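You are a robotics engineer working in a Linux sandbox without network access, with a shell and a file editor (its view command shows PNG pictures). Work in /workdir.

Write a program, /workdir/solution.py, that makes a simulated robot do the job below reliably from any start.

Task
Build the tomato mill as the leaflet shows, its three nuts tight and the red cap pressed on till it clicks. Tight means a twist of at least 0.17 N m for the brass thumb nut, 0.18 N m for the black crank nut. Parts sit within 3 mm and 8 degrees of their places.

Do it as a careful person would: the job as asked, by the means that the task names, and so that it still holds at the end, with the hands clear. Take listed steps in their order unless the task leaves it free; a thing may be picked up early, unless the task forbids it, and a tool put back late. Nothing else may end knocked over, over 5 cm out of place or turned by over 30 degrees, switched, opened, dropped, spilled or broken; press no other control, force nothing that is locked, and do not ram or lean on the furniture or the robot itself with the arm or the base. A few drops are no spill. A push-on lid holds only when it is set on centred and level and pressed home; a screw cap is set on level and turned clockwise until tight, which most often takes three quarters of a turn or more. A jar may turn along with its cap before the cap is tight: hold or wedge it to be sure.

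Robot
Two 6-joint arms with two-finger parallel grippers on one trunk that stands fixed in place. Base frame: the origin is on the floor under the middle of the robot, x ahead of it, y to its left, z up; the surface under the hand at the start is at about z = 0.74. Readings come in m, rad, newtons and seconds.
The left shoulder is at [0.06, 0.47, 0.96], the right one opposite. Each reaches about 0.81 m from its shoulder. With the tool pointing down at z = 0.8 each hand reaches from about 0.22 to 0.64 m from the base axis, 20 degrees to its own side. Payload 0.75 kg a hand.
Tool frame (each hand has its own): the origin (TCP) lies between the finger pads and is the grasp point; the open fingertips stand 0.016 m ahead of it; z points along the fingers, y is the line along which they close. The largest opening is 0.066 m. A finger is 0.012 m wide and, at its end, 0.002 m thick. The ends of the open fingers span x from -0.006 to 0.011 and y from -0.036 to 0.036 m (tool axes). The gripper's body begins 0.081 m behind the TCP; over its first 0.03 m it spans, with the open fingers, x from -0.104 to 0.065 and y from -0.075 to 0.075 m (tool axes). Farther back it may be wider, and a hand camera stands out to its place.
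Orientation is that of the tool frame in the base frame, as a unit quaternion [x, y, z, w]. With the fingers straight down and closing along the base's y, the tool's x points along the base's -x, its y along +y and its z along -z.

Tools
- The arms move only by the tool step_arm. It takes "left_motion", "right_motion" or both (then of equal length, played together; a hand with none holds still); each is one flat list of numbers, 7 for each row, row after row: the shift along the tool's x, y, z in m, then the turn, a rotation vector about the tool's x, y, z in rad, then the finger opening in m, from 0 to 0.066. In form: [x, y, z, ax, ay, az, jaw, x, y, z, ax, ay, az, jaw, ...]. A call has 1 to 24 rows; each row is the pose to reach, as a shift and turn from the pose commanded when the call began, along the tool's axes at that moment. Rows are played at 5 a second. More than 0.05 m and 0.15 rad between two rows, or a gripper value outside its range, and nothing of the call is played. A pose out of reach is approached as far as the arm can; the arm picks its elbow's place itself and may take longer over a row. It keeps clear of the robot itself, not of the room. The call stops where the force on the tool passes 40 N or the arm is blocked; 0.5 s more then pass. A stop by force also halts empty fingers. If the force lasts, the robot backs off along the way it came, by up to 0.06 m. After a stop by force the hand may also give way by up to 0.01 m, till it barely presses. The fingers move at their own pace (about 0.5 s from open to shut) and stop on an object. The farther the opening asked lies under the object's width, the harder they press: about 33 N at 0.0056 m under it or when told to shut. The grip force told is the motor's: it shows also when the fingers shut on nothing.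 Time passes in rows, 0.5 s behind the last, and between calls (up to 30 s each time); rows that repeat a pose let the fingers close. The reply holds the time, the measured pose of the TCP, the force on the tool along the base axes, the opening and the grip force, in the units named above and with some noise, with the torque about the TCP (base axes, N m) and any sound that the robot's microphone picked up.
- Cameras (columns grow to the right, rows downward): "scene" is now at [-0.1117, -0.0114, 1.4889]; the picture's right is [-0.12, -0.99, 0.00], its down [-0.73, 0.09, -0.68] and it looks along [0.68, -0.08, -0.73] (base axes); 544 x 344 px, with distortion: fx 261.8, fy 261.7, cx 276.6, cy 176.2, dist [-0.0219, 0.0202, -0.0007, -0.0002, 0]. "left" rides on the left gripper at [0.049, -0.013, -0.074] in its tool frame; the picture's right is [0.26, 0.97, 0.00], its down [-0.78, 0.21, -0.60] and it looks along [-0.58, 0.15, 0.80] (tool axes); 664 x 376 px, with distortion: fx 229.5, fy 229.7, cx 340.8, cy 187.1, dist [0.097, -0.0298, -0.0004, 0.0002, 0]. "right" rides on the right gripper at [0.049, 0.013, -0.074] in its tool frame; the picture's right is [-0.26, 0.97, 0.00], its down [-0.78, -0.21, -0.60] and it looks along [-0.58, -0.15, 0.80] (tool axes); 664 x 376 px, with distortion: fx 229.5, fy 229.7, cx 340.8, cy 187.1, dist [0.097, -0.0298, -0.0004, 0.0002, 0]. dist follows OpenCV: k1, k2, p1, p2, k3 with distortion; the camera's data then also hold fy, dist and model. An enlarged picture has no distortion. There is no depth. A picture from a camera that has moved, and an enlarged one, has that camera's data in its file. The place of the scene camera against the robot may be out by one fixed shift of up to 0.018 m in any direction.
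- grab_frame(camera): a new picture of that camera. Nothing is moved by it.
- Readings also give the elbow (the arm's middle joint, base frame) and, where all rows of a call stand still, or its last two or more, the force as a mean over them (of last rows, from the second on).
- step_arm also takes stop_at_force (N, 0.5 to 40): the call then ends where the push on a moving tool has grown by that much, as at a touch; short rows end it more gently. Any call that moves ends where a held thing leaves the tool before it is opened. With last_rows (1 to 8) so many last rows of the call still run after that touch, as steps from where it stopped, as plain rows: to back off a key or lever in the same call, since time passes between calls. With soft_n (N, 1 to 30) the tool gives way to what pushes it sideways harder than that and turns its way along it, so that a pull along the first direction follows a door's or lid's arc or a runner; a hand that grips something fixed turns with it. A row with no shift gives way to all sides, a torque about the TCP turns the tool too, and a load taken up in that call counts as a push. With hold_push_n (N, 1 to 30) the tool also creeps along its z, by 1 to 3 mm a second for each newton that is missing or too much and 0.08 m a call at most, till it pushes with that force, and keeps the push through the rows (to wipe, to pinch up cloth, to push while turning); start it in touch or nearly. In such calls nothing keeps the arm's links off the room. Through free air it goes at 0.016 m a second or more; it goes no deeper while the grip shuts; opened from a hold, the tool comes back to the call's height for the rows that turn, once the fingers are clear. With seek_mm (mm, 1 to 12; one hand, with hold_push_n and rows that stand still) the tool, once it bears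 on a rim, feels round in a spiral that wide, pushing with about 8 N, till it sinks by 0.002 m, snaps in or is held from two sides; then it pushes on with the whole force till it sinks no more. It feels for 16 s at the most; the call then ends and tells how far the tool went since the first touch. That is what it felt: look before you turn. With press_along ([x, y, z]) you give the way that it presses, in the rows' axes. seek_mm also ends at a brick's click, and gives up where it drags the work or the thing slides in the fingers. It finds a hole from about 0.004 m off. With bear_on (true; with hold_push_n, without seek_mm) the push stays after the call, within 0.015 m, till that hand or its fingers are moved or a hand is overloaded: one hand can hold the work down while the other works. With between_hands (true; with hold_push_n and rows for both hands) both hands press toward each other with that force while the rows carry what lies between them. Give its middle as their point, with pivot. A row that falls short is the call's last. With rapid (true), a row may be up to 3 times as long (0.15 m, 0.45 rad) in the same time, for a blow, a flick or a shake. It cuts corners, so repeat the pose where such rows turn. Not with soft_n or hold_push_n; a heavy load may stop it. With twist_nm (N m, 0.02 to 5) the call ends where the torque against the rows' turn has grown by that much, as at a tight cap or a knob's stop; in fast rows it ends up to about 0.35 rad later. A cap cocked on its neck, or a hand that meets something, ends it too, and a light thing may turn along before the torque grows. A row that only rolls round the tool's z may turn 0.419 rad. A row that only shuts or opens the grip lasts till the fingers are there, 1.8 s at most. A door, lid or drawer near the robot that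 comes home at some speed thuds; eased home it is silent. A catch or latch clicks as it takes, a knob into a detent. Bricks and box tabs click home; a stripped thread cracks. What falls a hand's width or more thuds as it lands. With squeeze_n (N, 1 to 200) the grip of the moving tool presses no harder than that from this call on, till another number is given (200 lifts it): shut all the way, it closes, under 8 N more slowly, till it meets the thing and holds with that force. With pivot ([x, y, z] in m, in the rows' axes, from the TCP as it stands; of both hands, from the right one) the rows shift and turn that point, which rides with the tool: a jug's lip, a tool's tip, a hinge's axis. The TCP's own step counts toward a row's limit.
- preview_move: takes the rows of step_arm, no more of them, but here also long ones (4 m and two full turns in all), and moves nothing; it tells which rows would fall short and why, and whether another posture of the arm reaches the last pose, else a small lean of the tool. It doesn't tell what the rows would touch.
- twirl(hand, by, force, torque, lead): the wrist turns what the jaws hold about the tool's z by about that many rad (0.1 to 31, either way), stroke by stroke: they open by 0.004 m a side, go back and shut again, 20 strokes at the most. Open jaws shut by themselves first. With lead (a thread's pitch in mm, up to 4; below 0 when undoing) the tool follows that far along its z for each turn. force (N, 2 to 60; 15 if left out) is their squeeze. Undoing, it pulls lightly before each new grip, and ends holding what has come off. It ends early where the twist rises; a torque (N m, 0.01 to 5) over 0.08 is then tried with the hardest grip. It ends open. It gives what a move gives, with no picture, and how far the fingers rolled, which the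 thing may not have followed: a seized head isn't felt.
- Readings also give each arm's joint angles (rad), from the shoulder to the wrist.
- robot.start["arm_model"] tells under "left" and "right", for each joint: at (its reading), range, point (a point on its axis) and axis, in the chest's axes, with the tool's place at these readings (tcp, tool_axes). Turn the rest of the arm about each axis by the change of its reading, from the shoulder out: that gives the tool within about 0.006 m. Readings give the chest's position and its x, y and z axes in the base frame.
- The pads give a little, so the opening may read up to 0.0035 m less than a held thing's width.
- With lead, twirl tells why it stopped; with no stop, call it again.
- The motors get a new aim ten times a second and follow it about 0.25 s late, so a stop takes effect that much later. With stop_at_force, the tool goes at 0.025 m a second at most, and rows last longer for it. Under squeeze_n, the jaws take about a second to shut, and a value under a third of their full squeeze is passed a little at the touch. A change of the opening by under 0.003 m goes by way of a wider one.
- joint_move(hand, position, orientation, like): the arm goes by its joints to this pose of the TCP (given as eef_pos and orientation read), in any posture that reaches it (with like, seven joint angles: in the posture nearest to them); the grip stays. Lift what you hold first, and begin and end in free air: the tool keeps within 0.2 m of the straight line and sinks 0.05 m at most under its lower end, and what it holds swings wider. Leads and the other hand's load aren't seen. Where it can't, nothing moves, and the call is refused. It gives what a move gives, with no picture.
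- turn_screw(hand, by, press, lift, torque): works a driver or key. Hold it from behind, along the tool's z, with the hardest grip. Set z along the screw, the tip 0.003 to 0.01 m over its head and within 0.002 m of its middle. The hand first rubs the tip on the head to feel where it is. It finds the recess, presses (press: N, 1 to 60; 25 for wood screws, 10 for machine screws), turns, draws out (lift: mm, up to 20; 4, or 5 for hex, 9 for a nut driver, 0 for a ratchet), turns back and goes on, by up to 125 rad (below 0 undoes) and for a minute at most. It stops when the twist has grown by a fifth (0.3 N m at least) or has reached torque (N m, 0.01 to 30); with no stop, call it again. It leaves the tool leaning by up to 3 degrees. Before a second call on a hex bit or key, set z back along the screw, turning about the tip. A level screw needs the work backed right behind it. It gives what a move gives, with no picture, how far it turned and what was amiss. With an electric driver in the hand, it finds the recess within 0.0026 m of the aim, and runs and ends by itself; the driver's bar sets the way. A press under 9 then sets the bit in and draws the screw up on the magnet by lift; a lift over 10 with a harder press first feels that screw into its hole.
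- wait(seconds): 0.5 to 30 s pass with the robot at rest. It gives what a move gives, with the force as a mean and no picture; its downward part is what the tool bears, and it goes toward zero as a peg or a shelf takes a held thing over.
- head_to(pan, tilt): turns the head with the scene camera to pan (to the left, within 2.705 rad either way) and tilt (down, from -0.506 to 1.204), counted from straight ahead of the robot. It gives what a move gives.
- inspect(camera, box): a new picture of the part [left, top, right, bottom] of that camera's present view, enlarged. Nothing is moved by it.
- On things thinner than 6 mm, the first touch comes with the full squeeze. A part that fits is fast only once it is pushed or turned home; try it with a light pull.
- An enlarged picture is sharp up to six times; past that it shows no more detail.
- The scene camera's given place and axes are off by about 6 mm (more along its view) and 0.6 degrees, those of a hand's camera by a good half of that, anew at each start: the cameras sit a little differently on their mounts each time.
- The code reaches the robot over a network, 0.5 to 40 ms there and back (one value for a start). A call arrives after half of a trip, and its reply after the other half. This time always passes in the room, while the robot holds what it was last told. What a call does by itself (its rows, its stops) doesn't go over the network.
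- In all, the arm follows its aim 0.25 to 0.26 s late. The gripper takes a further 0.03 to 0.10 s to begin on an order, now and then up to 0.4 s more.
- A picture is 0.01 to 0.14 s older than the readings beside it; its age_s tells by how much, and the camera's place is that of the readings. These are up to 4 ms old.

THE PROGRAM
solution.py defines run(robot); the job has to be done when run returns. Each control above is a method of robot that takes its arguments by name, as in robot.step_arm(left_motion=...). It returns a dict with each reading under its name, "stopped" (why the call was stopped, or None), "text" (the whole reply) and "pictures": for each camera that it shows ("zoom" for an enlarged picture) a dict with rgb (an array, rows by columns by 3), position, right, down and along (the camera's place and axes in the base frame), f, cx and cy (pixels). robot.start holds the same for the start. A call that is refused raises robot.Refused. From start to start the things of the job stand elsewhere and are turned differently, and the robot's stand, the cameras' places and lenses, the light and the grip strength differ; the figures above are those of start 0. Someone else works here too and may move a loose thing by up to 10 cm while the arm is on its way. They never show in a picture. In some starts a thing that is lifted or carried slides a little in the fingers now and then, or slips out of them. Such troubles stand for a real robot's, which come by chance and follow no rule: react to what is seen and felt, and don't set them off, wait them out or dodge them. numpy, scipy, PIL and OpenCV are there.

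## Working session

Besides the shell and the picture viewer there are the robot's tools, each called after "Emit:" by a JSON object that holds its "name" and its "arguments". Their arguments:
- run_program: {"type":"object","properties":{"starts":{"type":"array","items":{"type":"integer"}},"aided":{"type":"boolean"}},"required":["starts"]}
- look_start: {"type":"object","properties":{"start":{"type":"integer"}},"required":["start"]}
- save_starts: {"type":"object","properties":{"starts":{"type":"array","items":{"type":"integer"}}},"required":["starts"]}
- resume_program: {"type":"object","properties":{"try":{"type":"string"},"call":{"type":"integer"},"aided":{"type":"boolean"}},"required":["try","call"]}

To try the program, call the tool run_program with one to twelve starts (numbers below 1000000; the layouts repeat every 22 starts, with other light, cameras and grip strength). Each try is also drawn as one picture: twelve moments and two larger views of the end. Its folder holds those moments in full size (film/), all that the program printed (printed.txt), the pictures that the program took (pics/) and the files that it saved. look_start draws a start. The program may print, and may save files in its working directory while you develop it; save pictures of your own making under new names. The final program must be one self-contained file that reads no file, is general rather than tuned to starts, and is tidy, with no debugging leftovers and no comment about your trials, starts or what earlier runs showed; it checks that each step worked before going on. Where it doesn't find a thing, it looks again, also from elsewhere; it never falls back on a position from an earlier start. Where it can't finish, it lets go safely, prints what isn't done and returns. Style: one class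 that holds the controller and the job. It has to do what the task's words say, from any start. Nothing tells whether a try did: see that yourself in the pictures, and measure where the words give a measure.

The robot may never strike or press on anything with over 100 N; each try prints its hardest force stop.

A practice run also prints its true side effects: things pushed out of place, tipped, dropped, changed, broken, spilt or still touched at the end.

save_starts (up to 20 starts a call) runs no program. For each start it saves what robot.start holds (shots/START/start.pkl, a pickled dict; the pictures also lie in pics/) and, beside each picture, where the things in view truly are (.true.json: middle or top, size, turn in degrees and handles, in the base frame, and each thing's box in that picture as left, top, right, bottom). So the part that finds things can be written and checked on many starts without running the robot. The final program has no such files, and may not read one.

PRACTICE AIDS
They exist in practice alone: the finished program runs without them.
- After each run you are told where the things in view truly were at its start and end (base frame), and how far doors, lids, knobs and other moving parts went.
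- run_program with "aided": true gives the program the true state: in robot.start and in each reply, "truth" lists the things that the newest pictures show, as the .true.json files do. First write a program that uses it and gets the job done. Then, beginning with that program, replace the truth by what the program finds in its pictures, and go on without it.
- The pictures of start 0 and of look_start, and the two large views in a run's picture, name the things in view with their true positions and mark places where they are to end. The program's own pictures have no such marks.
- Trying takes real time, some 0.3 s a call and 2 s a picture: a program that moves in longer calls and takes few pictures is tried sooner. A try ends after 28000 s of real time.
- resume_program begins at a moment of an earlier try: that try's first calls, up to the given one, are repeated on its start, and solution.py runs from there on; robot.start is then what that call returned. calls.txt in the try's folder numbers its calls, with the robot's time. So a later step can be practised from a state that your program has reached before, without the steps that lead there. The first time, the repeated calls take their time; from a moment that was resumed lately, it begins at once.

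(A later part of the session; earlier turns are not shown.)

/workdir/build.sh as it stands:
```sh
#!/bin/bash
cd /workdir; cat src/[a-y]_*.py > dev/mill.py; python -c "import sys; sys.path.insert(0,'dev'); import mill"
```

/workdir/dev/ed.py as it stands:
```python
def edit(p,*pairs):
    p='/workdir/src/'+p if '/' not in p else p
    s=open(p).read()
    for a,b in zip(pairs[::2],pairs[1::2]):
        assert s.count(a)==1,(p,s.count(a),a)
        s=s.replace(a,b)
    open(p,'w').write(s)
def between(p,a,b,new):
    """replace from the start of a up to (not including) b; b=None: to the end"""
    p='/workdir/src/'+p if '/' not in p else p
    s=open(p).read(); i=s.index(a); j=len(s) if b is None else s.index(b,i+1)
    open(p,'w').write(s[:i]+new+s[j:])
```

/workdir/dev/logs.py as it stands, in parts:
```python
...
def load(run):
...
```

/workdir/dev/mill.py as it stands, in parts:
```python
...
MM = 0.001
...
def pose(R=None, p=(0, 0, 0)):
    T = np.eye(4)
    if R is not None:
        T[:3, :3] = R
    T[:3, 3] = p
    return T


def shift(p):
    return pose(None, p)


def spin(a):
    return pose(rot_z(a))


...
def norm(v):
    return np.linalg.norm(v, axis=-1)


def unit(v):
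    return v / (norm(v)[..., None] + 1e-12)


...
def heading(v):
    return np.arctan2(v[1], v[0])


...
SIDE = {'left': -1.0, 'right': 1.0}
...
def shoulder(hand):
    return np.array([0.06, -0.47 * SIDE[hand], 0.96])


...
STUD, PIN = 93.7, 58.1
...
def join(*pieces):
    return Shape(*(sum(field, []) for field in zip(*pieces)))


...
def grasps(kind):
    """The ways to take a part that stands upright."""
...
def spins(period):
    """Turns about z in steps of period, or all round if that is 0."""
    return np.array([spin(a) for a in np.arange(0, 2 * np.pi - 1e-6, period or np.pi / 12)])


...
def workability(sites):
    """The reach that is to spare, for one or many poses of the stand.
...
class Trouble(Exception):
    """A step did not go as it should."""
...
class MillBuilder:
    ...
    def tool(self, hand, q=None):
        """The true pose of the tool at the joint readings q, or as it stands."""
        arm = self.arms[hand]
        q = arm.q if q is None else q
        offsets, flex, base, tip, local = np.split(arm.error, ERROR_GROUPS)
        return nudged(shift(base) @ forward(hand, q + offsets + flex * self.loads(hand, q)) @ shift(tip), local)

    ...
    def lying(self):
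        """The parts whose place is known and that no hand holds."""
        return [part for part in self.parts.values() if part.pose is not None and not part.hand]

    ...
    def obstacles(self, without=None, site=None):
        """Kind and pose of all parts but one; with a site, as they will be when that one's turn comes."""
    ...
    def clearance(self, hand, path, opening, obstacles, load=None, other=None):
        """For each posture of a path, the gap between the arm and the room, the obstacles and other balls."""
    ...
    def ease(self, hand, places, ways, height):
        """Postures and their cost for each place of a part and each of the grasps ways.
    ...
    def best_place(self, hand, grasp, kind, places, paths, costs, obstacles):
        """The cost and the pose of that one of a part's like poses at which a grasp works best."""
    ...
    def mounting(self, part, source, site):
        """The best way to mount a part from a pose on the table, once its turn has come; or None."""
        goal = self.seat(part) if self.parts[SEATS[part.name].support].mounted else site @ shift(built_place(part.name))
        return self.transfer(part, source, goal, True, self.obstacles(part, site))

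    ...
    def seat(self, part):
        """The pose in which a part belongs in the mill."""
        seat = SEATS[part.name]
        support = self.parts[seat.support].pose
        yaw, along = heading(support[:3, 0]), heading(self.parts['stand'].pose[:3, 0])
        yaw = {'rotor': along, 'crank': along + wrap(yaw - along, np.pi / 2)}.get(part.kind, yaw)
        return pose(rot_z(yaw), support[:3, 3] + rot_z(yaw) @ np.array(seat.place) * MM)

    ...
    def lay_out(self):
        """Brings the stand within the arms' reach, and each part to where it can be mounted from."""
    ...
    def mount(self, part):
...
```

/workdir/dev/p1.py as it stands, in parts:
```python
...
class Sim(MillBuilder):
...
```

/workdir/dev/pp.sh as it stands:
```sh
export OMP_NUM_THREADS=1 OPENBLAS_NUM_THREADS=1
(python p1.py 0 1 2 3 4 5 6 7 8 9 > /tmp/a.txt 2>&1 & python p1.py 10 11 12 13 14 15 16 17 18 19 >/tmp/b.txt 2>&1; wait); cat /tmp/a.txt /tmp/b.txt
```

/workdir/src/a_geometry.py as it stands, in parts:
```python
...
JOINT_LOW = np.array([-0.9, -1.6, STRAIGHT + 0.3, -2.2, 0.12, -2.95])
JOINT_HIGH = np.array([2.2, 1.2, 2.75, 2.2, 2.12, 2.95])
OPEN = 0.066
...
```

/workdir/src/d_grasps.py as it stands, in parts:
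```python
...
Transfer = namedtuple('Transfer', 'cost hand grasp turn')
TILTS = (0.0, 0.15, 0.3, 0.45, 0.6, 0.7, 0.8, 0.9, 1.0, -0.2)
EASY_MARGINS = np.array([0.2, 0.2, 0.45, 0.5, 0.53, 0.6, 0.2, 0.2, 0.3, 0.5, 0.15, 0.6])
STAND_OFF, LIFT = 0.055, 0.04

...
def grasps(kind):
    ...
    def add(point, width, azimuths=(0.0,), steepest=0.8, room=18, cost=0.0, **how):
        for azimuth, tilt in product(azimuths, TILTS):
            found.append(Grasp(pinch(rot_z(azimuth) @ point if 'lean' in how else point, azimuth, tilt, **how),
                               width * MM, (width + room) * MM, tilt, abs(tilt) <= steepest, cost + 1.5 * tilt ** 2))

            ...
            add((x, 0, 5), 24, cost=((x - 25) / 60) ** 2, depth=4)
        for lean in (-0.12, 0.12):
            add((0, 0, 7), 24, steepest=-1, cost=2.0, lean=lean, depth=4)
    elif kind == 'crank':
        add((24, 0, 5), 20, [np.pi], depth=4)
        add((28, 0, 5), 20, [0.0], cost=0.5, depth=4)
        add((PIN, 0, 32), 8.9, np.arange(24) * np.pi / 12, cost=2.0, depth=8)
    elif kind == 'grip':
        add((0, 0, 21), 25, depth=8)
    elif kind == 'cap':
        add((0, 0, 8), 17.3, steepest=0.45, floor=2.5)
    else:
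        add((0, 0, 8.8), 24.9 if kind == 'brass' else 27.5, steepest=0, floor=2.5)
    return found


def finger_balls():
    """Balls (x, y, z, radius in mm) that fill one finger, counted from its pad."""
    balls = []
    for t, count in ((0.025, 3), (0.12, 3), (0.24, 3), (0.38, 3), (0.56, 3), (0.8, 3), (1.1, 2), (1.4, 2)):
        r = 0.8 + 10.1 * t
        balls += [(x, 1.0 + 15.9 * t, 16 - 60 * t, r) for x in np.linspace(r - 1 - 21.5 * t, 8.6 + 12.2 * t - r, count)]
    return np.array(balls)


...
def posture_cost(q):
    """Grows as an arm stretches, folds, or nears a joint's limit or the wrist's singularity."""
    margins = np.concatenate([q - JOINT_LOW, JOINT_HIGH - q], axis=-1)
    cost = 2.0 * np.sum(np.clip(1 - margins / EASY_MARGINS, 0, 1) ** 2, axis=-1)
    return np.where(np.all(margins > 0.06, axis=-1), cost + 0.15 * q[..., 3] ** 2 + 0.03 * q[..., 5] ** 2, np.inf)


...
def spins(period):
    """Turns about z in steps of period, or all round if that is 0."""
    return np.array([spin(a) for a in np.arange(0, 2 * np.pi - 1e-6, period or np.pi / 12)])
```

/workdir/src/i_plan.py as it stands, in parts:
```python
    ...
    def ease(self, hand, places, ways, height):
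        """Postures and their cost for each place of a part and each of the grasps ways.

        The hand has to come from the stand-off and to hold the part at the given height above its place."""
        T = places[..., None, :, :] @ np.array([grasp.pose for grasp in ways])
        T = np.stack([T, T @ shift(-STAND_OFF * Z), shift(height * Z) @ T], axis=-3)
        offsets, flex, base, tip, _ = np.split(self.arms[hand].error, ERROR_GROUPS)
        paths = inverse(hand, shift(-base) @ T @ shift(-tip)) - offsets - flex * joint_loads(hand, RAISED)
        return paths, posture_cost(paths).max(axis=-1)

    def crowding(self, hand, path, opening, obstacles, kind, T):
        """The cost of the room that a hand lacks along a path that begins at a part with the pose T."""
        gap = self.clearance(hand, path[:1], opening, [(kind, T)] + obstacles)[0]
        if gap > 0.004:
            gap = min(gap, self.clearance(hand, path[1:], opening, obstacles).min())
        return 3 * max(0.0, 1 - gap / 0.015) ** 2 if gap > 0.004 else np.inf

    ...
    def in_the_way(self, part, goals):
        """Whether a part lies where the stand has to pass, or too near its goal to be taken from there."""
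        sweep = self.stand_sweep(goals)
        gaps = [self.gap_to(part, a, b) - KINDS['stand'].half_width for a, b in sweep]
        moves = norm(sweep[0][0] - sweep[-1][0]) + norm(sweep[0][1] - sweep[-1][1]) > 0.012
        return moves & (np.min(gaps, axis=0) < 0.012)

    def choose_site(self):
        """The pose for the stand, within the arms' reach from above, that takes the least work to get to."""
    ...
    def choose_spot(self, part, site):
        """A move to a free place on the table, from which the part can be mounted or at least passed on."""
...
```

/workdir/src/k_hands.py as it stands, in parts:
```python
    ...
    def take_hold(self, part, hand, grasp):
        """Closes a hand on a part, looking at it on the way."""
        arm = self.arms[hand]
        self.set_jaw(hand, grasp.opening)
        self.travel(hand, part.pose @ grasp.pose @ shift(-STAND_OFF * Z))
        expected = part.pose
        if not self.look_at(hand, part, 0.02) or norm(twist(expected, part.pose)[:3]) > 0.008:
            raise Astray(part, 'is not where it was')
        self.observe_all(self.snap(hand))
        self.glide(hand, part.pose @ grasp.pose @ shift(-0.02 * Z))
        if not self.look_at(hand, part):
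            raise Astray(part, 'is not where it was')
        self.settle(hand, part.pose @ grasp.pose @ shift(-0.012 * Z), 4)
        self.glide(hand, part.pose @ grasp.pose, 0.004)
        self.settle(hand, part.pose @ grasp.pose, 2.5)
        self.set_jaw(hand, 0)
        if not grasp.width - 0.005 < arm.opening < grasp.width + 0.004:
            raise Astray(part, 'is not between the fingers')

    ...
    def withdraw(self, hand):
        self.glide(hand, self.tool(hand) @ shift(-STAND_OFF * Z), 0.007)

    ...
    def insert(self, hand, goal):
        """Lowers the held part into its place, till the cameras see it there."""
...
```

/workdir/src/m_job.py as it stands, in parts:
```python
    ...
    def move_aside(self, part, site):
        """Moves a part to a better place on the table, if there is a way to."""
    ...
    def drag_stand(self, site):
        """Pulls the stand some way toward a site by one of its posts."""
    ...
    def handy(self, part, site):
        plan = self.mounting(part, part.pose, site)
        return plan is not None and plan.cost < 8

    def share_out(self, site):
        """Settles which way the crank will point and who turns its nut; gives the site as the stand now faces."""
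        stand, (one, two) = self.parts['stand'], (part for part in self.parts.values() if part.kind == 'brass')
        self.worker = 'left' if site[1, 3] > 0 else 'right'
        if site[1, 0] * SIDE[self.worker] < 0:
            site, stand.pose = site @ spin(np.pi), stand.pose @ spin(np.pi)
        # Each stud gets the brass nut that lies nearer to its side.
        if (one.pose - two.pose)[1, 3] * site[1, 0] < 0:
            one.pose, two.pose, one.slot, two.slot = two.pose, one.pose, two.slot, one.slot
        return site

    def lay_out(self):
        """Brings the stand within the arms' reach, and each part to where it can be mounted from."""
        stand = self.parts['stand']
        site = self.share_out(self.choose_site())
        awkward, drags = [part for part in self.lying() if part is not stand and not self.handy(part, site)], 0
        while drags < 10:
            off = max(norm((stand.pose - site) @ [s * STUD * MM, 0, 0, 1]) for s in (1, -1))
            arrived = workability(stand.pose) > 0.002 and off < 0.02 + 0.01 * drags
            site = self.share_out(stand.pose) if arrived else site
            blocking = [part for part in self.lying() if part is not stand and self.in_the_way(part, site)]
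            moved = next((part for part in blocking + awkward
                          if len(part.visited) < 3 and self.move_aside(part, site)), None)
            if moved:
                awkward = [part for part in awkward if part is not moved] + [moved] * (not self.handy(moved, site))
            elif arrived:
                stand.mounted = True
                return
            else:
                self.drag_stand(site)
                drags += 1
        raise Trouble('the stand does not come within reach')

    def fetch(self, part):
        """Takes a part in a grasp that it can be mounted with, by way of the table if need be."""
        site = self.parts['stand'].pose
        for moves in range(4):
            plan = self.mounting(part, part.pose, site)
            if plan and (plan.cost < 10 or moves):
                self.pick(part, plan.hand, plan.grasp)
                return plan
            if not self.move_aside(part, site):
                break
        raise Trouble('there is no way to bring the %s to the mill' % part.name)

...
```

```bash
cd /workdir/dev; cat > p4.py <<'E'
from p1 import *
for n,name in [(1,'grip'),(2,'cap'),(18,'grip'),(8,'black nut')]:
    m=Sim(n); part=m.parts[name]; print(n,name,(part.pose[:2,3]*1000).round())
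    m.lay_out(); site=m.parts['stand'].pose; print(' site',(site[:2,3]*1000).round(),np.degrees(heading(site[:,0])),m.worker,'handy',m.mounting(part,part.pose,site) is not None)
    for k in SEATS:
        if k==name: break
        m.mount(m.parts[k])
    print(' now',(part.pose[:2,3]*1000).round(),'near',[(p.name,(p.pose[:2,3]*1000).round()) for p in m.lying() if p is not part and norm((p.pose-part.pose)[:2,3])<0.15 and not p.mounted])
    ways=grasps(part.kind); ob=m.obstacles(part)
    for h in SIDE:
        for what,P,up in (('src',part.pose@spins(0),LIFT),('seat',m.seat(part)@spins(0),SEATS[name].clear*MM)):
            paths,costs=m.ease(h,P,ways,up)
            print('  ',h,what,' '.join('%.2f:%.1f/%.1f'%(g.tilt,costs[:,i].min(),m.best_place(h,g,part.kind,P,paths[:,i],costs[:,i],ob)[0]) for i,g in enumerate(ways)))
E
python p4.py
```

```text
1 grip [645.  17.]
 site [365. -45.] 124.62860554146174 right handy False
 now [645.  17.] near []
   left src 0.00:inf/inf 0.15:inf/inf 0.30:inf/inf 0.45:inf/inf 0.60:inf/inf 0.70:inf/inf 0.80:inf/inf 0.90:inf/inf 1.00:inf/inf -0.20:inf/inf
   left seat 0.00:0.7/0.7 0.15:0.0/0.0 0.30:0.0/0.0 0.45:0.0/0.0 0.60:0.0/0.0 0.70:0.1/0.1 0.80:0.2/0.2 0.90:0.2/0.2 1.00:0.3/0.3 -0.20:0.1/0.1
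   right src 0.00:inf/inf 0.15:inf/inf 0.30:inf/inf 0.45:inf/inf 0.60:inf/inf 0.70:inf/inf 0.80:inf/inf 0.90:inf/inf 1.00:inf/inf -0.20:inf/inf
   right seat 0.00:1.2/1.2 0.15:0.0/0.0 0.30:0.0/0.0 0.45:0.0/0.0 0.60:0.0/0.0 0.70:0.1/0.1 0.80:0.2/0.2 0.90:0.2/0.2 1.00:0.3/0.3 -0.20:0.2/0.2
2 cap [607.   9.]
 site [372. -47.] 84.56597983004657 right handy False
 now [607.   9.] near []
   left src 0.00:inf/inf 0.15:inf/inf 0.30:inf/inf 0.45:inf/inf 0.60:inf/inf 0.70:inf/inf 0.80:inf/inf 0.90:inf/inf 1.00:inf/inf -0.20:inf/inf
   left seat 0.00:inf/inf 0.15:0.1/0.1 0.30:0.0/0.0 0.45:0.0/0.0 0.60:0.0/0.0 0.70:0.1/0.1 0.80:0.2/0.2 0.90:0.2/0.2 1.00:0.3/0.3 -0.20:0.2/0.2
   right src 0.00:inf/inf 0.15:inf/inf 0.30:inf/inf 0.45:inf/inf 0.60:inf/inf 0.70:inf/inf 0.80:inf/inf 0.90:inf/inf 1.00:inf/inf -0.20:inf/inf
   right seat 0.00:inf/inf 0.15:1.0/1.0 0.30:0.0/0.0 0.45:0.0/0.0 0.60:0.0/0.0 0.70:0.1/0.1 0.80:0.1/0.1 0.90:0.2/0.2 1.00:0.3/0.3 -0.20:0.9/0.9
18 grip [499.  45.]
 site [398.  50.] -90.0 left handy False
 now [499.  45.] near []
   left src 0.00:inf/inf 0.15:0.7/inf 0.30:0.0/inf 0.45:0.0/inf 0.60:0.1/inf 0.70:0.2/inf 0.80:0.2/inf 0.90:0.3/inf 1.00:0.4/inf -0.20:0.6/inf
   left seat 0.00:inf/inf 0.15:inf/inf 0.30:0.1/0.1 0.45:0.0/0.0 0.60:0.0/0.0 0.70:0.1/0.1 0.80:0.2/0.2 0.90:0.2/0.2 1.00:0.3/0.3 -0.20:2.0/2.0
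   right src 0.00:inf/inf 0.15:inf/inf 0.30:inf/inf 0.45:inf/inf 0.60:0.2/inf 0.70:0.3/inf 0.80:0.4/inf 0.90:0.6/inf 1.00:0.8/inf -0.20:inf/inf
   right seat 0.00:inf/inf 0.15:0.8/0.8 0.30:0.0/0.0 0.45:0.0/0.0 0.60:0.0/0.0 0.70:0.1/0.1 0.80:0.2/0.2 0.90:0.2/0.2 1.00:0.3/0.3 -0.20:0.8/0.8
8 black nut [ 427. -379.]
 site [329.   9.] -45.956829548820934 left handy False
 now [ 427. -379.] near []
   left src 0.00:inf/inf 0.15:inf/inf 0.30:inf/inf 0.45:inf/inf 0.60:inf/inf 0.70:inf/inf 0.80:inf/inf 0.90:inf/inf 1.00:inf/inf -0.20:inf/inf
   left seat 0.00:0.1/0.1 0.15:0.0/0.0 0.30:0.0/0.0 0.45:0.0/0.0 0.60:0.1/0.1 0.70:0.1/0.1 0.80:0.2/0.2 0.90:0.2/0.2 1.00:0.3/0.3 -0.20:0.1/0.1
   right src 0.00:0.0/0.0 0.15:0.1/0.1 0.30:0.1/0.1 0.45:0.2/0.2 0.60:0.3/0.3 0.70:0.4/0.4 0.80:0.5/0.5 0.90:0.6/0.6 1.00:0.7/1.9 -0.20:0.0/0.0
   right seat 0.00:0.8/0.8 0.15:0.0/0.0 0.30:0.0/0.0 0.45:0.0/0.1 0.60:0.1/0.1 0.70:0.1/0.1 0.80:0.2/0.2 0.90:0.2/0.2 1.00:0.3/0.3 -0.20:0.1/0.1
```

```bash
cd /workdir; cat > /tmp/e.py <<'E'
import sys; sys.path.insert(0,'/workdir/dev')
from ed import *
edit('d_grasps.py','''def finger_balls():''','''def backed(T, far=STAND_OFF):
    """Where one or many tool poses are come to from: back along the fingers, or more steeply if they slant much."""
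    back = -T[..., :3, 2]
    rise = np.clip((0.8 - back[..., 2:]) * 6, 0, 1.2) * (back[..., 2:] > 0.45)
    moved = np.array(T)
    moved[..., :3, 3] += far * unit(back + rise * Z)
    return moved


def finger_balls():''')
edit('i_plan.py',"T @ shift(-STAND_OFF * Z)","backed(T)")
edit('k_hands.py',"part.pose @ grasp.pose @ shift(-STAND_OFF * Z)","backed(part.pose @ grasp.pose)",
"part.pose @ grasp.pose @ shift(-0.02 * Z)","backed(part.pose @ grasp.pose, 0.02)",
"part.pose @ grasp.pose @ shift(-0.012 * Z)","backed(part.pose @ grasp.pose, 0.012)",
"self.tool(hand) @ shift(-STAND_OFF * Z)","backed(self.tool(hand))")
between('m_job.py',"    def share_out(","    def fetch",'''    def share_out(self, site):
        """Settles who turns the black nut; the crank will point to the other hand. Gives the site so turned."""
        stand, (one, two) = self.parts['stand'], (part for part in self.parts.values() if part.kind == 'brass')
        self.worker = min(SIDE, key=lambda hand: max(norm((site[:3, 3] - shoulder(hand))[:2]), 0.54)
                          + 0.001 * norm(self.parts['black nut'].pose[:3, 3] - shoulder(hand)))
        if site[1, 0] * SIDE[self.worker] < 0:
            site, stand.pose = site @ spin(np.pi), stand.pose @ spin(np.pi)
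        # Each stud gets the brass nut that lies nearer to its side.
        if (one.pose - two.pose)[1, 3] * site[1, 0] < 0:
            one.pose, two.pose, one.slot, two.slot = two.pose, one.pose, two.slot, one.slot
        return site

    def make_room(self, site):
        """Moves aside what lies in the stand's way to a site, or could not be mounted from where it lies."""
        loose = [part for part in self.lying() if part.kind != 'stand']
        for _ in range(3):
            loose = [part for part in loose if self.in_the_way(part, site) or not self.handy(part, site)]
            for part in sorted(loose, key=lambda part: not self.in_the_way(part, site)):
                if len(part.visited) < 3:
                    self.move_aside(part, site)

    def lay_out(self):
        """Brings the stand within the arms' reach, and each part to where it can be mounted from."""
        stand = self.parts['stand']
        site = self.share_out(self.choose_site())
        for drags in range(10):
            off = max(norm((stand.pose - site) @ [s * STUD * MM, 0, 0, 1]) for s in (1, -1))
            if workability(stand.pose) > 0.002 and off < 0.02 + 0.01 * drags:
                self.make_room(self.share_out(stand.pose))
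                stand.mounted = True
                return
            if not drags or any(self.in_the_way(part, site) for part in self.lying() if part is not stand):
                self.make_room(site)
            self.drag_stand(site)
        raise Trouble('the stand does not come within reach')

''')
E
python /tmp/e.py; ./build.sh; cd dev; cat > p5.py <<'E'
from p1 import *
m=Sim(18); part=m.parts['grip']; site=m.share_out(m.choose_site()); print(site[:2,3],m.choose_spot(part,site)[0])
ways=grasps(part.kind); ob=m.obstacles(part)
for h in SIDE:
    P=part.pose@spins(0); paths,costs=m.ease(h,P,ways,LIFT)
    print('  ',h,' '.join('%.2f:%.1f/%.1f'%(g.tilt,costs[:,i].min(),m.best_place(h,g,part.kind,P,paths[:,i],costs[:,i],ob)[0]) for i,g in enumerate(ways)))
print([(p.name,(p.pose[:2,3]*1000).round()) for p in m.lying()])
E
python p5.py; python p1.py 1 2 8
```

```text
[0.39 0.05] 0.4284266974626083
   left 0.00:inf/inf 0.15:0.7/0.7 0.30:0.0/0.0 0.45:0.0/0.0 0.60:0.1/0.2 0.70:0.2/0.2 0.80:0.2/0.3 0.90:0.3/0.4 1.00:0.4/0.7 -0.20:0.6/0.6
   right 0.00:inf/inf 0.15:inf/inf 0.30:inf/inf 0.45:inf/inf 0.60:0.2/1.2 0.70:0.3/1.4 0.80:0.4/1.4 0.90:0.6/1.4 1.00:0.8/inf -0.20:inf/inf
[('stand', array([398.,  50.])), ('bowl', array([282., 274.])), ('hopper', array([ 328., -292.])), ('sieve', array([301., 473.])), ('rotor', array([463., 291.])), ('bridge', array([260.,  35.])), ('first brass nut', array([ 492., -337.])), ('second brass nut', array([549., 252.])), ('crank', array([ 563., -287.])), ('black nut', array([532., -34.])), ('grip', array([499.,  45.])), ('cap', array([ 513., -149.]))]
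1 r0.1[bri>49,-59] l0.5[bra>57,25] r0.5[bra>57,-24] r0.9[sta>40,-8] r0.7[sta>36,-4] (46,-14,-75>36,-4,124) | l0.0:bow r0.0:hop l0.3:sie l0.3:rot r0.1:bri l0.0(5.4):bra r0.0(5.4):bra r-0.2:cra r0.0 l1.2(3.3):bla FAIL there is no way to bring the grip to the mill 7s
2 r0.1[bri>59,-54] l0.1[bra>25,10] r0.6[bra>55,-19] r0.9[sta>40,-5] l0.9[sta>37,-4] (45,-6,93>37,-4,84) | l0.0:bow r0.0:hop l0.3:sie l0.5:rot r0.1:bri l0.0(5.4):bra r0.0(5.4):bra r0.6:cra r0.0 l1.4(5.4):bla l0.5:gri FAIL there is no way to bring the cap to the mill 7s
8 r-0.2[bri>59,-32] r0.0[bra>50,-12] l0.9[sta>46,4] l0.7[sta>40,4] l0.9[sta>34,2] l0.9[sta>32,0] r0.6[bla>45,7] (53,3,131>32,0,-46) | l0.0:bow r0.0:hop l0.0:sie l0.1:rot r-0.2:bri r0.0(5.4):bra l0.0(5.4):bra r-0.2:cra l0.0 r1.4(5.4):bla l0.3:gri l0.3:cap 5s
```

```bash
cd /workdir/dev; cat > p5.py <<'E'
from p1 import *
for n,name in [(1,'grip'),(2,'cap')]:
  m=Sim(n); part=m.parts[name]; ways=grasps(part.kind); ob=m.obstacles(part); print(m.furniture[1].blocks[0].round(2))
  for h in SIDE:
    P=part.pose@np.array([spin(a) for a in np.arange(0,6.28,0.05)]); paths,costs=m.ease(h,P,ways,LIFT)
    for i,g in enumerate(ways):
        if g.tilt>0.65:
            mg=np.concatenate([paths[:,i]-JOINT_LOW,JOINT_HIGH-paths[:,i]],axis=-1).min(axis=(1,2)); mg=np.nan_to_num(mg,nan=-9); k=mg.argmax()
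            print(h,g.tilt,'%.2f'%mg[k],paths[k,i].round(2).tolist(), m.clearance(h,paths[k,i],g.opening,ob) if mg[k]>-9 else '')
E
python p5.py
```

```text
[[-0.98  0.02  0.18  0.6 ]
 [-0.   -1.   -0.   -0.23]
 [-0.    0.   -1.    0.74]
 [ 0.   -0.    1.   -1.02]
 [-0.    1.    0.   -0.23]
 [ 0.98 -0.02 -0.18 -0.71]]
left 0.7 -9.00 [[0.58, nan, nan, nan, nan, nan], [0.55, 1.17, 0.58, 0.45, 0.81, -0.73], [0.58, nan, nan, nan, nan, nan]] 
left 0.8 -0.08 [[0.66, 1.28, 0.57, 0.01, 0.49, -0.01], [0.66, 1.02, 0.92, 0.01, 0.4, -0.02], [0.66, 1.19, 0.61, 0.01, 0.54, -0.01]] [-0.01 -0.01  0.  ]
left 0.9 -0.02 [[0.66, 1.22, 0.75, 0.02, 0.28, -0.02], [0.66, 1.0, 1.01, 0.03, 0.23, -0.03], [0.66, 1.13, 0.79, 0.02, 0.33, -0.02]] [-0.01 -0.01 -0.01]
left 1.0 0.00 [[0.69, 1.2, 0.85, -0.82, 0.14, 0.88], [0.69, 0.99, 1.1, -1.11, 0.12, 1.17], [0.69, 1.11, 0.89, -0.62, 0.18, 0.68]] [-0.01 -0.01 -0.01]
right 0.7 -9.00 [[0.86, nan, nan, nan, nan, nan], [0.89, nan, nan, nan, nan, nan], [0.86, nan, nan, nan, nan, nan]] 
right 0.8 -9.00 [[0.88, nan, nan, nan, nan, nan], [0.91, nan, nan, nan, nan, nan], [0.88, nan, nan, nan, nan, nan]] 
right 0.9 -0.21 [[0.7, 1.41, 0.35, -0.02, 0.48, 0.02], [0.7, 1.1, 0.81, -0.03, 0.33, 0.03], [0.7, 1.3, 0.45, -0.02, 0.5, 0.02]] [0.03 0.04 0.04]
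right 1.0 -0.12 [[0.7, 1.32, 0.59, -0.04, 0.23, 0.05], [0.7, 1.07, 0.93, -0.07, 0.14, 0.08], [0.7, 1.22, 0.66, -0.04, 0.26, 0.04]] [0.01 0.03 0.04]
[[-0.98 -0.    0.18  0.55]
 [ 0.   -1.   -0.   -0.33]
 [-0.   -0.   -1.    0.74]
 [-0.   -0.    1.   -1.02]
 [ 0.    1.    0.   -0.13]
 [ 0.98  0.   -0.18 -0.65]]
left 0.7 0.01 [[0.7, 1.19, 0.73, 0.03, 0.52, -0.05], [0.69, 0.96, 1.04, 0.04, 0.44, -0.06], [0.7, 1.11, 0.75, 0.03, 0.58, -0.05]] [0.02 0.01 0.02]
left 0.8 0.06 [[0.69, 1.14, 0.88, 0.06, 0.32, -0.08], [0.69, 0.94, 1.13, 0.07, 0.28, -0.09], [0.69, 1.06, 0.91, 0.05, 0.37, -0.07]] [0.01 0.01 0.02]
left 0.9 0.07 [[0.65, 1.13, 0.97, 0.84, 0.23, -0.97], [0.64, 0.94, 1.18, 0.93, 0.23, -1.06], [0.65, 1.04, 1.0, 0.7, 0.27, -0.82]] [-0.    0.    0.02]
left 1.0 0.07 [[0.76, 1.13, 1.04, -1.65, 0.2, 1.78], [0.77, 0.94, 1.26, -1.74, 0.21, 1.88], [0.76, 1.03, 1.09, -1.4, 0.2, 1.52]] [-0.01  0.01  0.01]
right 0.7 -0.08 [[0.72, 1.28, 0.55, 0.01, 0.61, -0.02], [0.72, 1.01, 0.94, 0.02, 0.49, -0.02], [0.72, 1.19, 0.59, 0.01, 0.66, -0.02]] [0.   0.03 0.04]
right 0.8 -0.00 [[0.72, 1.2, 0.76, 0.02, 0.38, -0.03], [0.72, 0.98, 1.04, 0.03, 0.32, -0.03], [0.72, 1.12, 0.79, 0.02, 0.43, -0.03]] [-0.    0.03  0.02]
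right 0.9 0.03 [[0.72, 1.17, 0.89, 0.05, 0.19, -0.06], [0.72, 0.97, 1.12, 0.06, 0.15, -0.07], [0.72, 1.08, 0.93, 0.04, 0.24, -0.05]] [-0.01  0.01  0.01]
right 1.0 0.03 [[0.76, 1.17, 0.96, -1.4, 0.16, 1.5], [0.77, 0.97, 1.19, -1.6, 0.16, 1.71], [0.76, 1.07, 1.0, -1.13, 0.17, 1.22]] [-0.01  0.02  0.01]
```

```bash
cd /workdir/dev; python - <<'E'
import pickle
d=pickle.load(open('../shots/0/start.pkl','rb')); A=d['arm_model']['right']
for k,v in A.items(): print(k, [j['range'] for j in v] if k=='joints' else v if not isinstance(v,dict) else v.get('range'))
E
cat >> p5.py <<'E'
m=Sim(1); part=m.parts['grip']; q=np.array([0.66, 1.22, 0.75, 0.02, 0.28, -0.02])
for k,T in m.obstacles(part): print(k,(T[:2,3]*1000).round(),'%.3f'%m.clearance('left',[q],0.043,[(k,T)])[0])
E
python p5.py | tail -11
```

```text
at [1.04493, 0.18099, 0.0, 1.25105, -0.00087, 1.73084, 1.04109]
range [[-3.05433, 3.05433], [-1.81514, 1.22173], [0.0, 0.0], [0.03491, 3.10669], [-3.05433, 3.05433], [-1.8326, 2.19911], [-3.05433, 3.05433]]
point [[0.06, -0.47, -0.0481], [0.06, -0.47, 0.0], [0.06, -0.47, 0.0], [0.1165, -0.3726, 0.2844], [0.216, -0.2013, 0.3121], [0.2657, -0.1157, 0.3259], [0.2646, -0.1176, 0.2212]]
axis [[0.0, 0.0, 1.0], [-0.8649, 0.502, 0.0], [0.0, 0.0, 0.0], [-0.8649, 0.502, 0.0], [0.4972, 0.8565, 0.1384], [-0.8648, 0.5021, -0.0009], [-0.0099, -0.0188, -0.9998]]
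slides [False, False, False, False, False, False, False]
tcp [0.2638, -0.1194, 0.1262]
tool_axes [[-1.0, -0.0028, 0.0092], [-0.003, 0.9998, -0.0188], [-0.0091, -0.0188, -0.9998]]
stand [ 461. -147.] 0.023
bowl [400. 127.] 0.023
hopper [ 357. -406.] 0.023
sieve [478. 294.] 0.023
rotor [550. 116.] -0.014
bridge [ 306. -146.] 0.023
brass [654. 227.] 0.023
brass [ 627. -136.] 0.023
crank [ 557. -372.] 0.023
black [ 639. -513.] 0.023
cap [ 627. -463.] 0.023
```

View /workdir/shots/1/pics/000_scene.png

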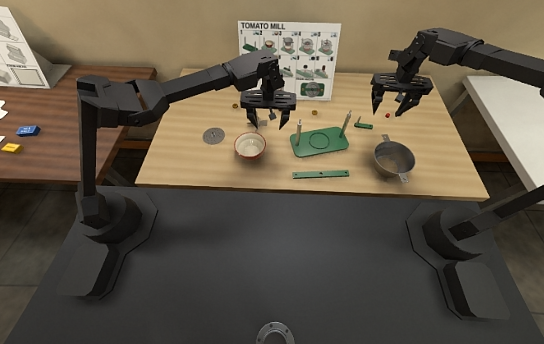

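```bash
cd /workdir; cat > /tmp/e.py <<'E'
import sys; sys.path.insert(0,'/workdir/dev')
from ed import *
edit('a_geometry.py',"[2.2, 1.2, 2.75","[2.2, 1.22, 2.75")
edit('d_grasps.py',"0.9, 1.0, -0.2)","0.9, 1.0, 1.1, -0.2)",
"        add((0, 0, 21), 25, depth=8)\n","        add((0, 0, 21), 25, depth=8)\n        add((0, 0, 29), 24, steepest=-1, cost=1.0, depth=5)\n",
'''    return np.where(np.all(margins > 0.06, axis=-1), cost + 0.15 * q[..., 3] ** 2 + 0.03 * q[..., 5] ** 2, np.inf)''',
'''    cost += 0.15 * q[..., 3] ** 2 + 0.03 * q[..., 5] ** 2 + 6 * np.clip(2 - (margins / LEAST_MARGINS).min(axis=-1), 0, 1)
    return np.where(np.all(margins > LEAST_MARGINS, axis=-1), cost, np.inf)''',
"STAND_OFF, LIFT =","LEAST_MARGINS = np.tile([0.06, 0.02, 0.05, 0.1, 0.04, 0.08], 2)\nSTAND_OFF, LIFT =",
"period or np.pi / 12","period or np.pi / 18")
edit('i_plan.py',"return 3 * max(0.0, 1 - gap / 0.015) ** 2 if gap > 0.004 else np.inf","return np.interp(gap, (0.003, 0.005, 0.007, 0.015), (12, 8, 1, 0)) if gap > 0.003 else np.inf",
"        if gap > 0.004:\n","        if gap > 0.003:\n")
E
python /tmp/e.py; ./build.sh; cd dev;  timeout 560 bash pp.sh
```

```text
0 r0.1[bri>54,-57] r0.1[bra>55,-27] r0.5[cra>33,-60] r0.9[sta>40,-6] r0.7[sta>36,-4] (45,-9,-96>36,-4,123) | l0.0:bow r0.0:hop l0.3:sie l0.7:rot r0.1:bri l0.0(5.4):bra r0.0(5.4):bra r-0.2:cra r0.0 l1.2(1.8):bla r-0.2:gri r0.1:cap 10s
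1 r0.1[bri>49,-60] l0.5[bra>57,25] r0.5[bra>35,-22] r0.9[sta>40,-8] r0.7[sta>36,-4] (46,-14,-75>36,-4,124) | l0.0:bow r0.0:hop l0.3:sie l0.3:rot r0.1:bri l0.0(5.4):bra r0.0(5.4):bra r-0.2:cra r0.0 l1.2(3.3):bla l0.9[gri>55,15] l0.1:gri r0.1:cap 15s
2 r0.1[bri>59,-54] l0.1[bra>25,10] r0.6[bra>55,-19] l0.9[cap>57,17] r0.9[sta>40,-5] l0.9[sta>37,-4] (45,-6,93>37,-4,84) | l0.0:bow r0.0:hop l0.3:sie l0.5:rot r0.1:bri l0.0(5.4):bra r0.0(5.4):bra r0.6:cra r0.0 l1.4(5.4):bla l0.5:gri l0.3:cap 8s
3 l0.1[bri>57,55] r0.7[bla>27,15] r0.9[sta>42,3] l0.9[sta>38,4] (44,0,-95>38,4,-94) | l0.0:bow r0.1:hop l0.0:sie l0.3:rot l0.1:bri r0.0(5.4):bra l0.0(5.4):bra r0.3:cra l0.0 r1.4(5.4):bla l0.5:gri r0.3:cap 8s
4 r0.1[bri>39,-60] r0.0[gri>25,-12] r0.3[cra>58,-60] r0.9[sta>41,-4] l0.9[sta>36,-4] (46,-5,-82>36,-4,98) | l0.0:bow r0.0:hop l0.3:sie l0.5:rot r0.1:bri l0.0(5.4):bra r0.0(5.4):bra r-0.2:cra r0.0 l1.4(5.4):bla r0.6:gri r0.3:cap 14s
5 r0.1[bri>57,-47] r0.5[bra>60,-32] r0.9[sta>41,2] l0.7[sta>33,0] r0.9[sta>31,0] (46,3,89>31,0,53) | l0.0:bow r0.0:hop l0.0:sie l0.1:rot r0.1:bri l0.0(5.4):bra r0.0(5.4):bra r0.1:cra r0.0 l1.4(5.4):bla r0.5:gri r0.5:cap 8s
6 l0.0[bow>45,15] l-0.2[bri>32,35] r0.0[gri>30,-17] r0.5[cap>47,0] r0.9[sta>46,-14] r0.9[sta>39,-8] r0.9[sta>35,-5] (53,-20,-10>35,-5,154) | l0.0:bow r0.0:hop l0.3:sie l0.5:rot l-0.2:bri l0.0(5.4):bra r0.0(5.4):bra r-0.2:cra r0.0 l1.4(5.4):bla r0.5:gri l0.5:cap 12s
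7 r-0.2[bri>57,-39] l0.3[bra>52,17] r0.9[sta>40,-7] r0.9[sta>35,-3] (47,-12,0>35,-3,156) | l0.0:bow r0.0:hop l0.1:sie l0.5:rot r0.1:bri l0.0(5.4):bra r0.0(5.4):bra r0.1:cra r0.0 l1.4(5.4):bla l0.3:gri r0.0:cap 7s
8 r-0.2[bri>59,-32] r0.0[bra>50,-12] l0.9[sta>46,4] r0.9[sta>40,4] l0.9[sta>34,2] l0.9[sta>32,0] r0.7[bla>47,7] (53,3,131>32,0,-46) | l0.0:bow r0.0:hop l0.0:sie l0.1:rot r-0.2:bri r0.0(5.4):bra l0.0(5.4):bra r-0.2:cra l0.0 r1.4(5.4):bla l0.3:gri l0.3:cap 7s
9 l0.1[bri>59,50] r-0.2[bra>25,-17] r0.7[cra>50,-47] l0.9[sta>42,2] r0.9[sta>37,0] r0.9[sta>35,-1] (45,6,96>35,-1,87) | l0.0:bow r0.0:hop l0.1:sie r0.8:rot l0.3:bri l0.0(5.4):bra r0.0(5.4):bra r-0.2:cra r0.0 l1.4(5.4):bla l0.1:gri r0.3:cap 12s
10 r0.1[bri>47,-59] l0.6[bra>50,12] r0.9[sta>38,-3] r0.9[sta>37,-4] (43,-9,-11>37,-4,141) | l0.0:bow r-0.2:hop l0.3:sie l0.5:rot r0.1:bri l0.0(5.4):bra r0.0(5.4):bra r-0.2:cra r0.0 l1.2(3.6):bla r0.1:gri r0.1:cap 8s
11 r0.0[bri>57,-37] r0.0[bra>57,-27] r0.0[gri>42,-44] r0.9[sta>37,-14] r0.9[sta>33,-10] l0.9[sta>33,-6] (42,-20,179>33,-6,163) | l0.0:bow r0.0:hop l0.3:sie l0.6:rot r0.1:bri l0.0(5.4):bra r0.0(5.4):bra r0.6:cra r0.0 l1.4(5.4):bla r0.0:gri r0.0:cap 8s
12 r0.0[bri>59,-42] r0.3[bra>52,-17] r0.0[bla>32,-22] l0.9[sta>38,-3] r0.9[sta>36,-3] (41,-5,-84>36,-3,101) | l0.0:bow r0.0:hop l-0.2:sie l0.3:rot r0.1:bri l0.0(5.4):bra r0.0(5.4):bra r-0.2:cra r0.0 l1.2(2.7):bla r0.3:gri r0.3:cap 34s
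13 r0.1[bri>57,-44] l0.9[sta>46,18] l0.9[sta>41,10] l0.9[sta>35,3] l0.9[sta>34,-1] (52,26,-150>34,-1,52) | l0.0:bow r0.0:hop l0.1:sie l0.6:rot r0.1:bri l0.0(5.4):bra r0.0(5.4):bra r0.8:cra r0.0 l1.4(5.4):bla l0.1:gri r0.3:cap 7s
14 r0.1[bri>59,-47] r0.3[bra>60,-34] r0.5[bla>52,-14] l0.9[sta>40,0] r-0.2[cap>49,-7] l0.9[sta>37,-2] (45,5,-90>37,-2,84) | l0.0:bow r0.1:hop l0.1:sie l0.5:rot r0.1:bri l0.0(5.4):bra r0.0(5.4):bra r0.7:cra r0.0 l1.4(5.4):bla l0.5:gri r0.5:cap 12s
15 l0.0[bow>32,17] l0.3[bri>54,37] r0.9[sta>44,-11] r0.9[sta>41,-7] r0.9[sta>38,-5] r0.9[sta>35,-3] (46,-16,-106>35,-3,68) | l0.0:bow r0.0:hop l0.1:sie r0.5:rot l-0.2:bri l0.0(5.4):bra r0.0(5.4):bra r0.1:cra r0.0 l1.4(5.4):bla r0.3:gri l0.5:cap 6s
16 l0.5[bra>52,15] l0.9[bla>57,30] r0.9[sta>35,6] (39,2,-89>35,6,-122) | l0.0:bow r0.1:hop l0.0:sie l0.0:rot l0.8:bri l0.0(5.4):bra l0.0(5.4):bra r0.3:cra l0.0 r1.2(3.3):bla r0.1:gri r0.1:cap 7s
17 r-0.2[bri>32,-29] l0.1[bra>25,5] r0.6[cap>59,-22] r0.9[sta>41,-4] r0.9[sta>37,-3] (46,-5,-88>37,-3,92) | l0.0:bow r0.0:hop l0.3:sie l0.5:rot r-0.2:bri l0.0(5.4):bra r0.0(5.4):bra r0.3:cra r0.0 l1.4(5.4):bla l0.5:gri r0.3:cap 7s
18 l0.6[bla>52,15] l0.3[gri>60,17] (39,5,-90>39,5,-90) | l0.0:bow r0.1:hop l-0.2:sie l0.1:rot l0.0:bri r0.0(5.4):bra l0.0(5.4):bra r0.5:cra l0.0 r1.4(5.4):bla l0.3:gri r0.3:cap 5s
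19 r0.1[bri>59,-60] l0.0[gri>40,7] r0.7[bra>57,-29] r0.7[sta>38,-7] r0.7[sta>34,-5] (44,-9,-88>34,-5,130) | l0.0:bow r0.0:hop l0.3:sie l0.3:rot r0.1:bri r0.0(5.4):bra r0.0(5.4):bra l0.6:cra r0.0 l1.2(3.3):bla l0.3:gri r0.1:cap 7s
```

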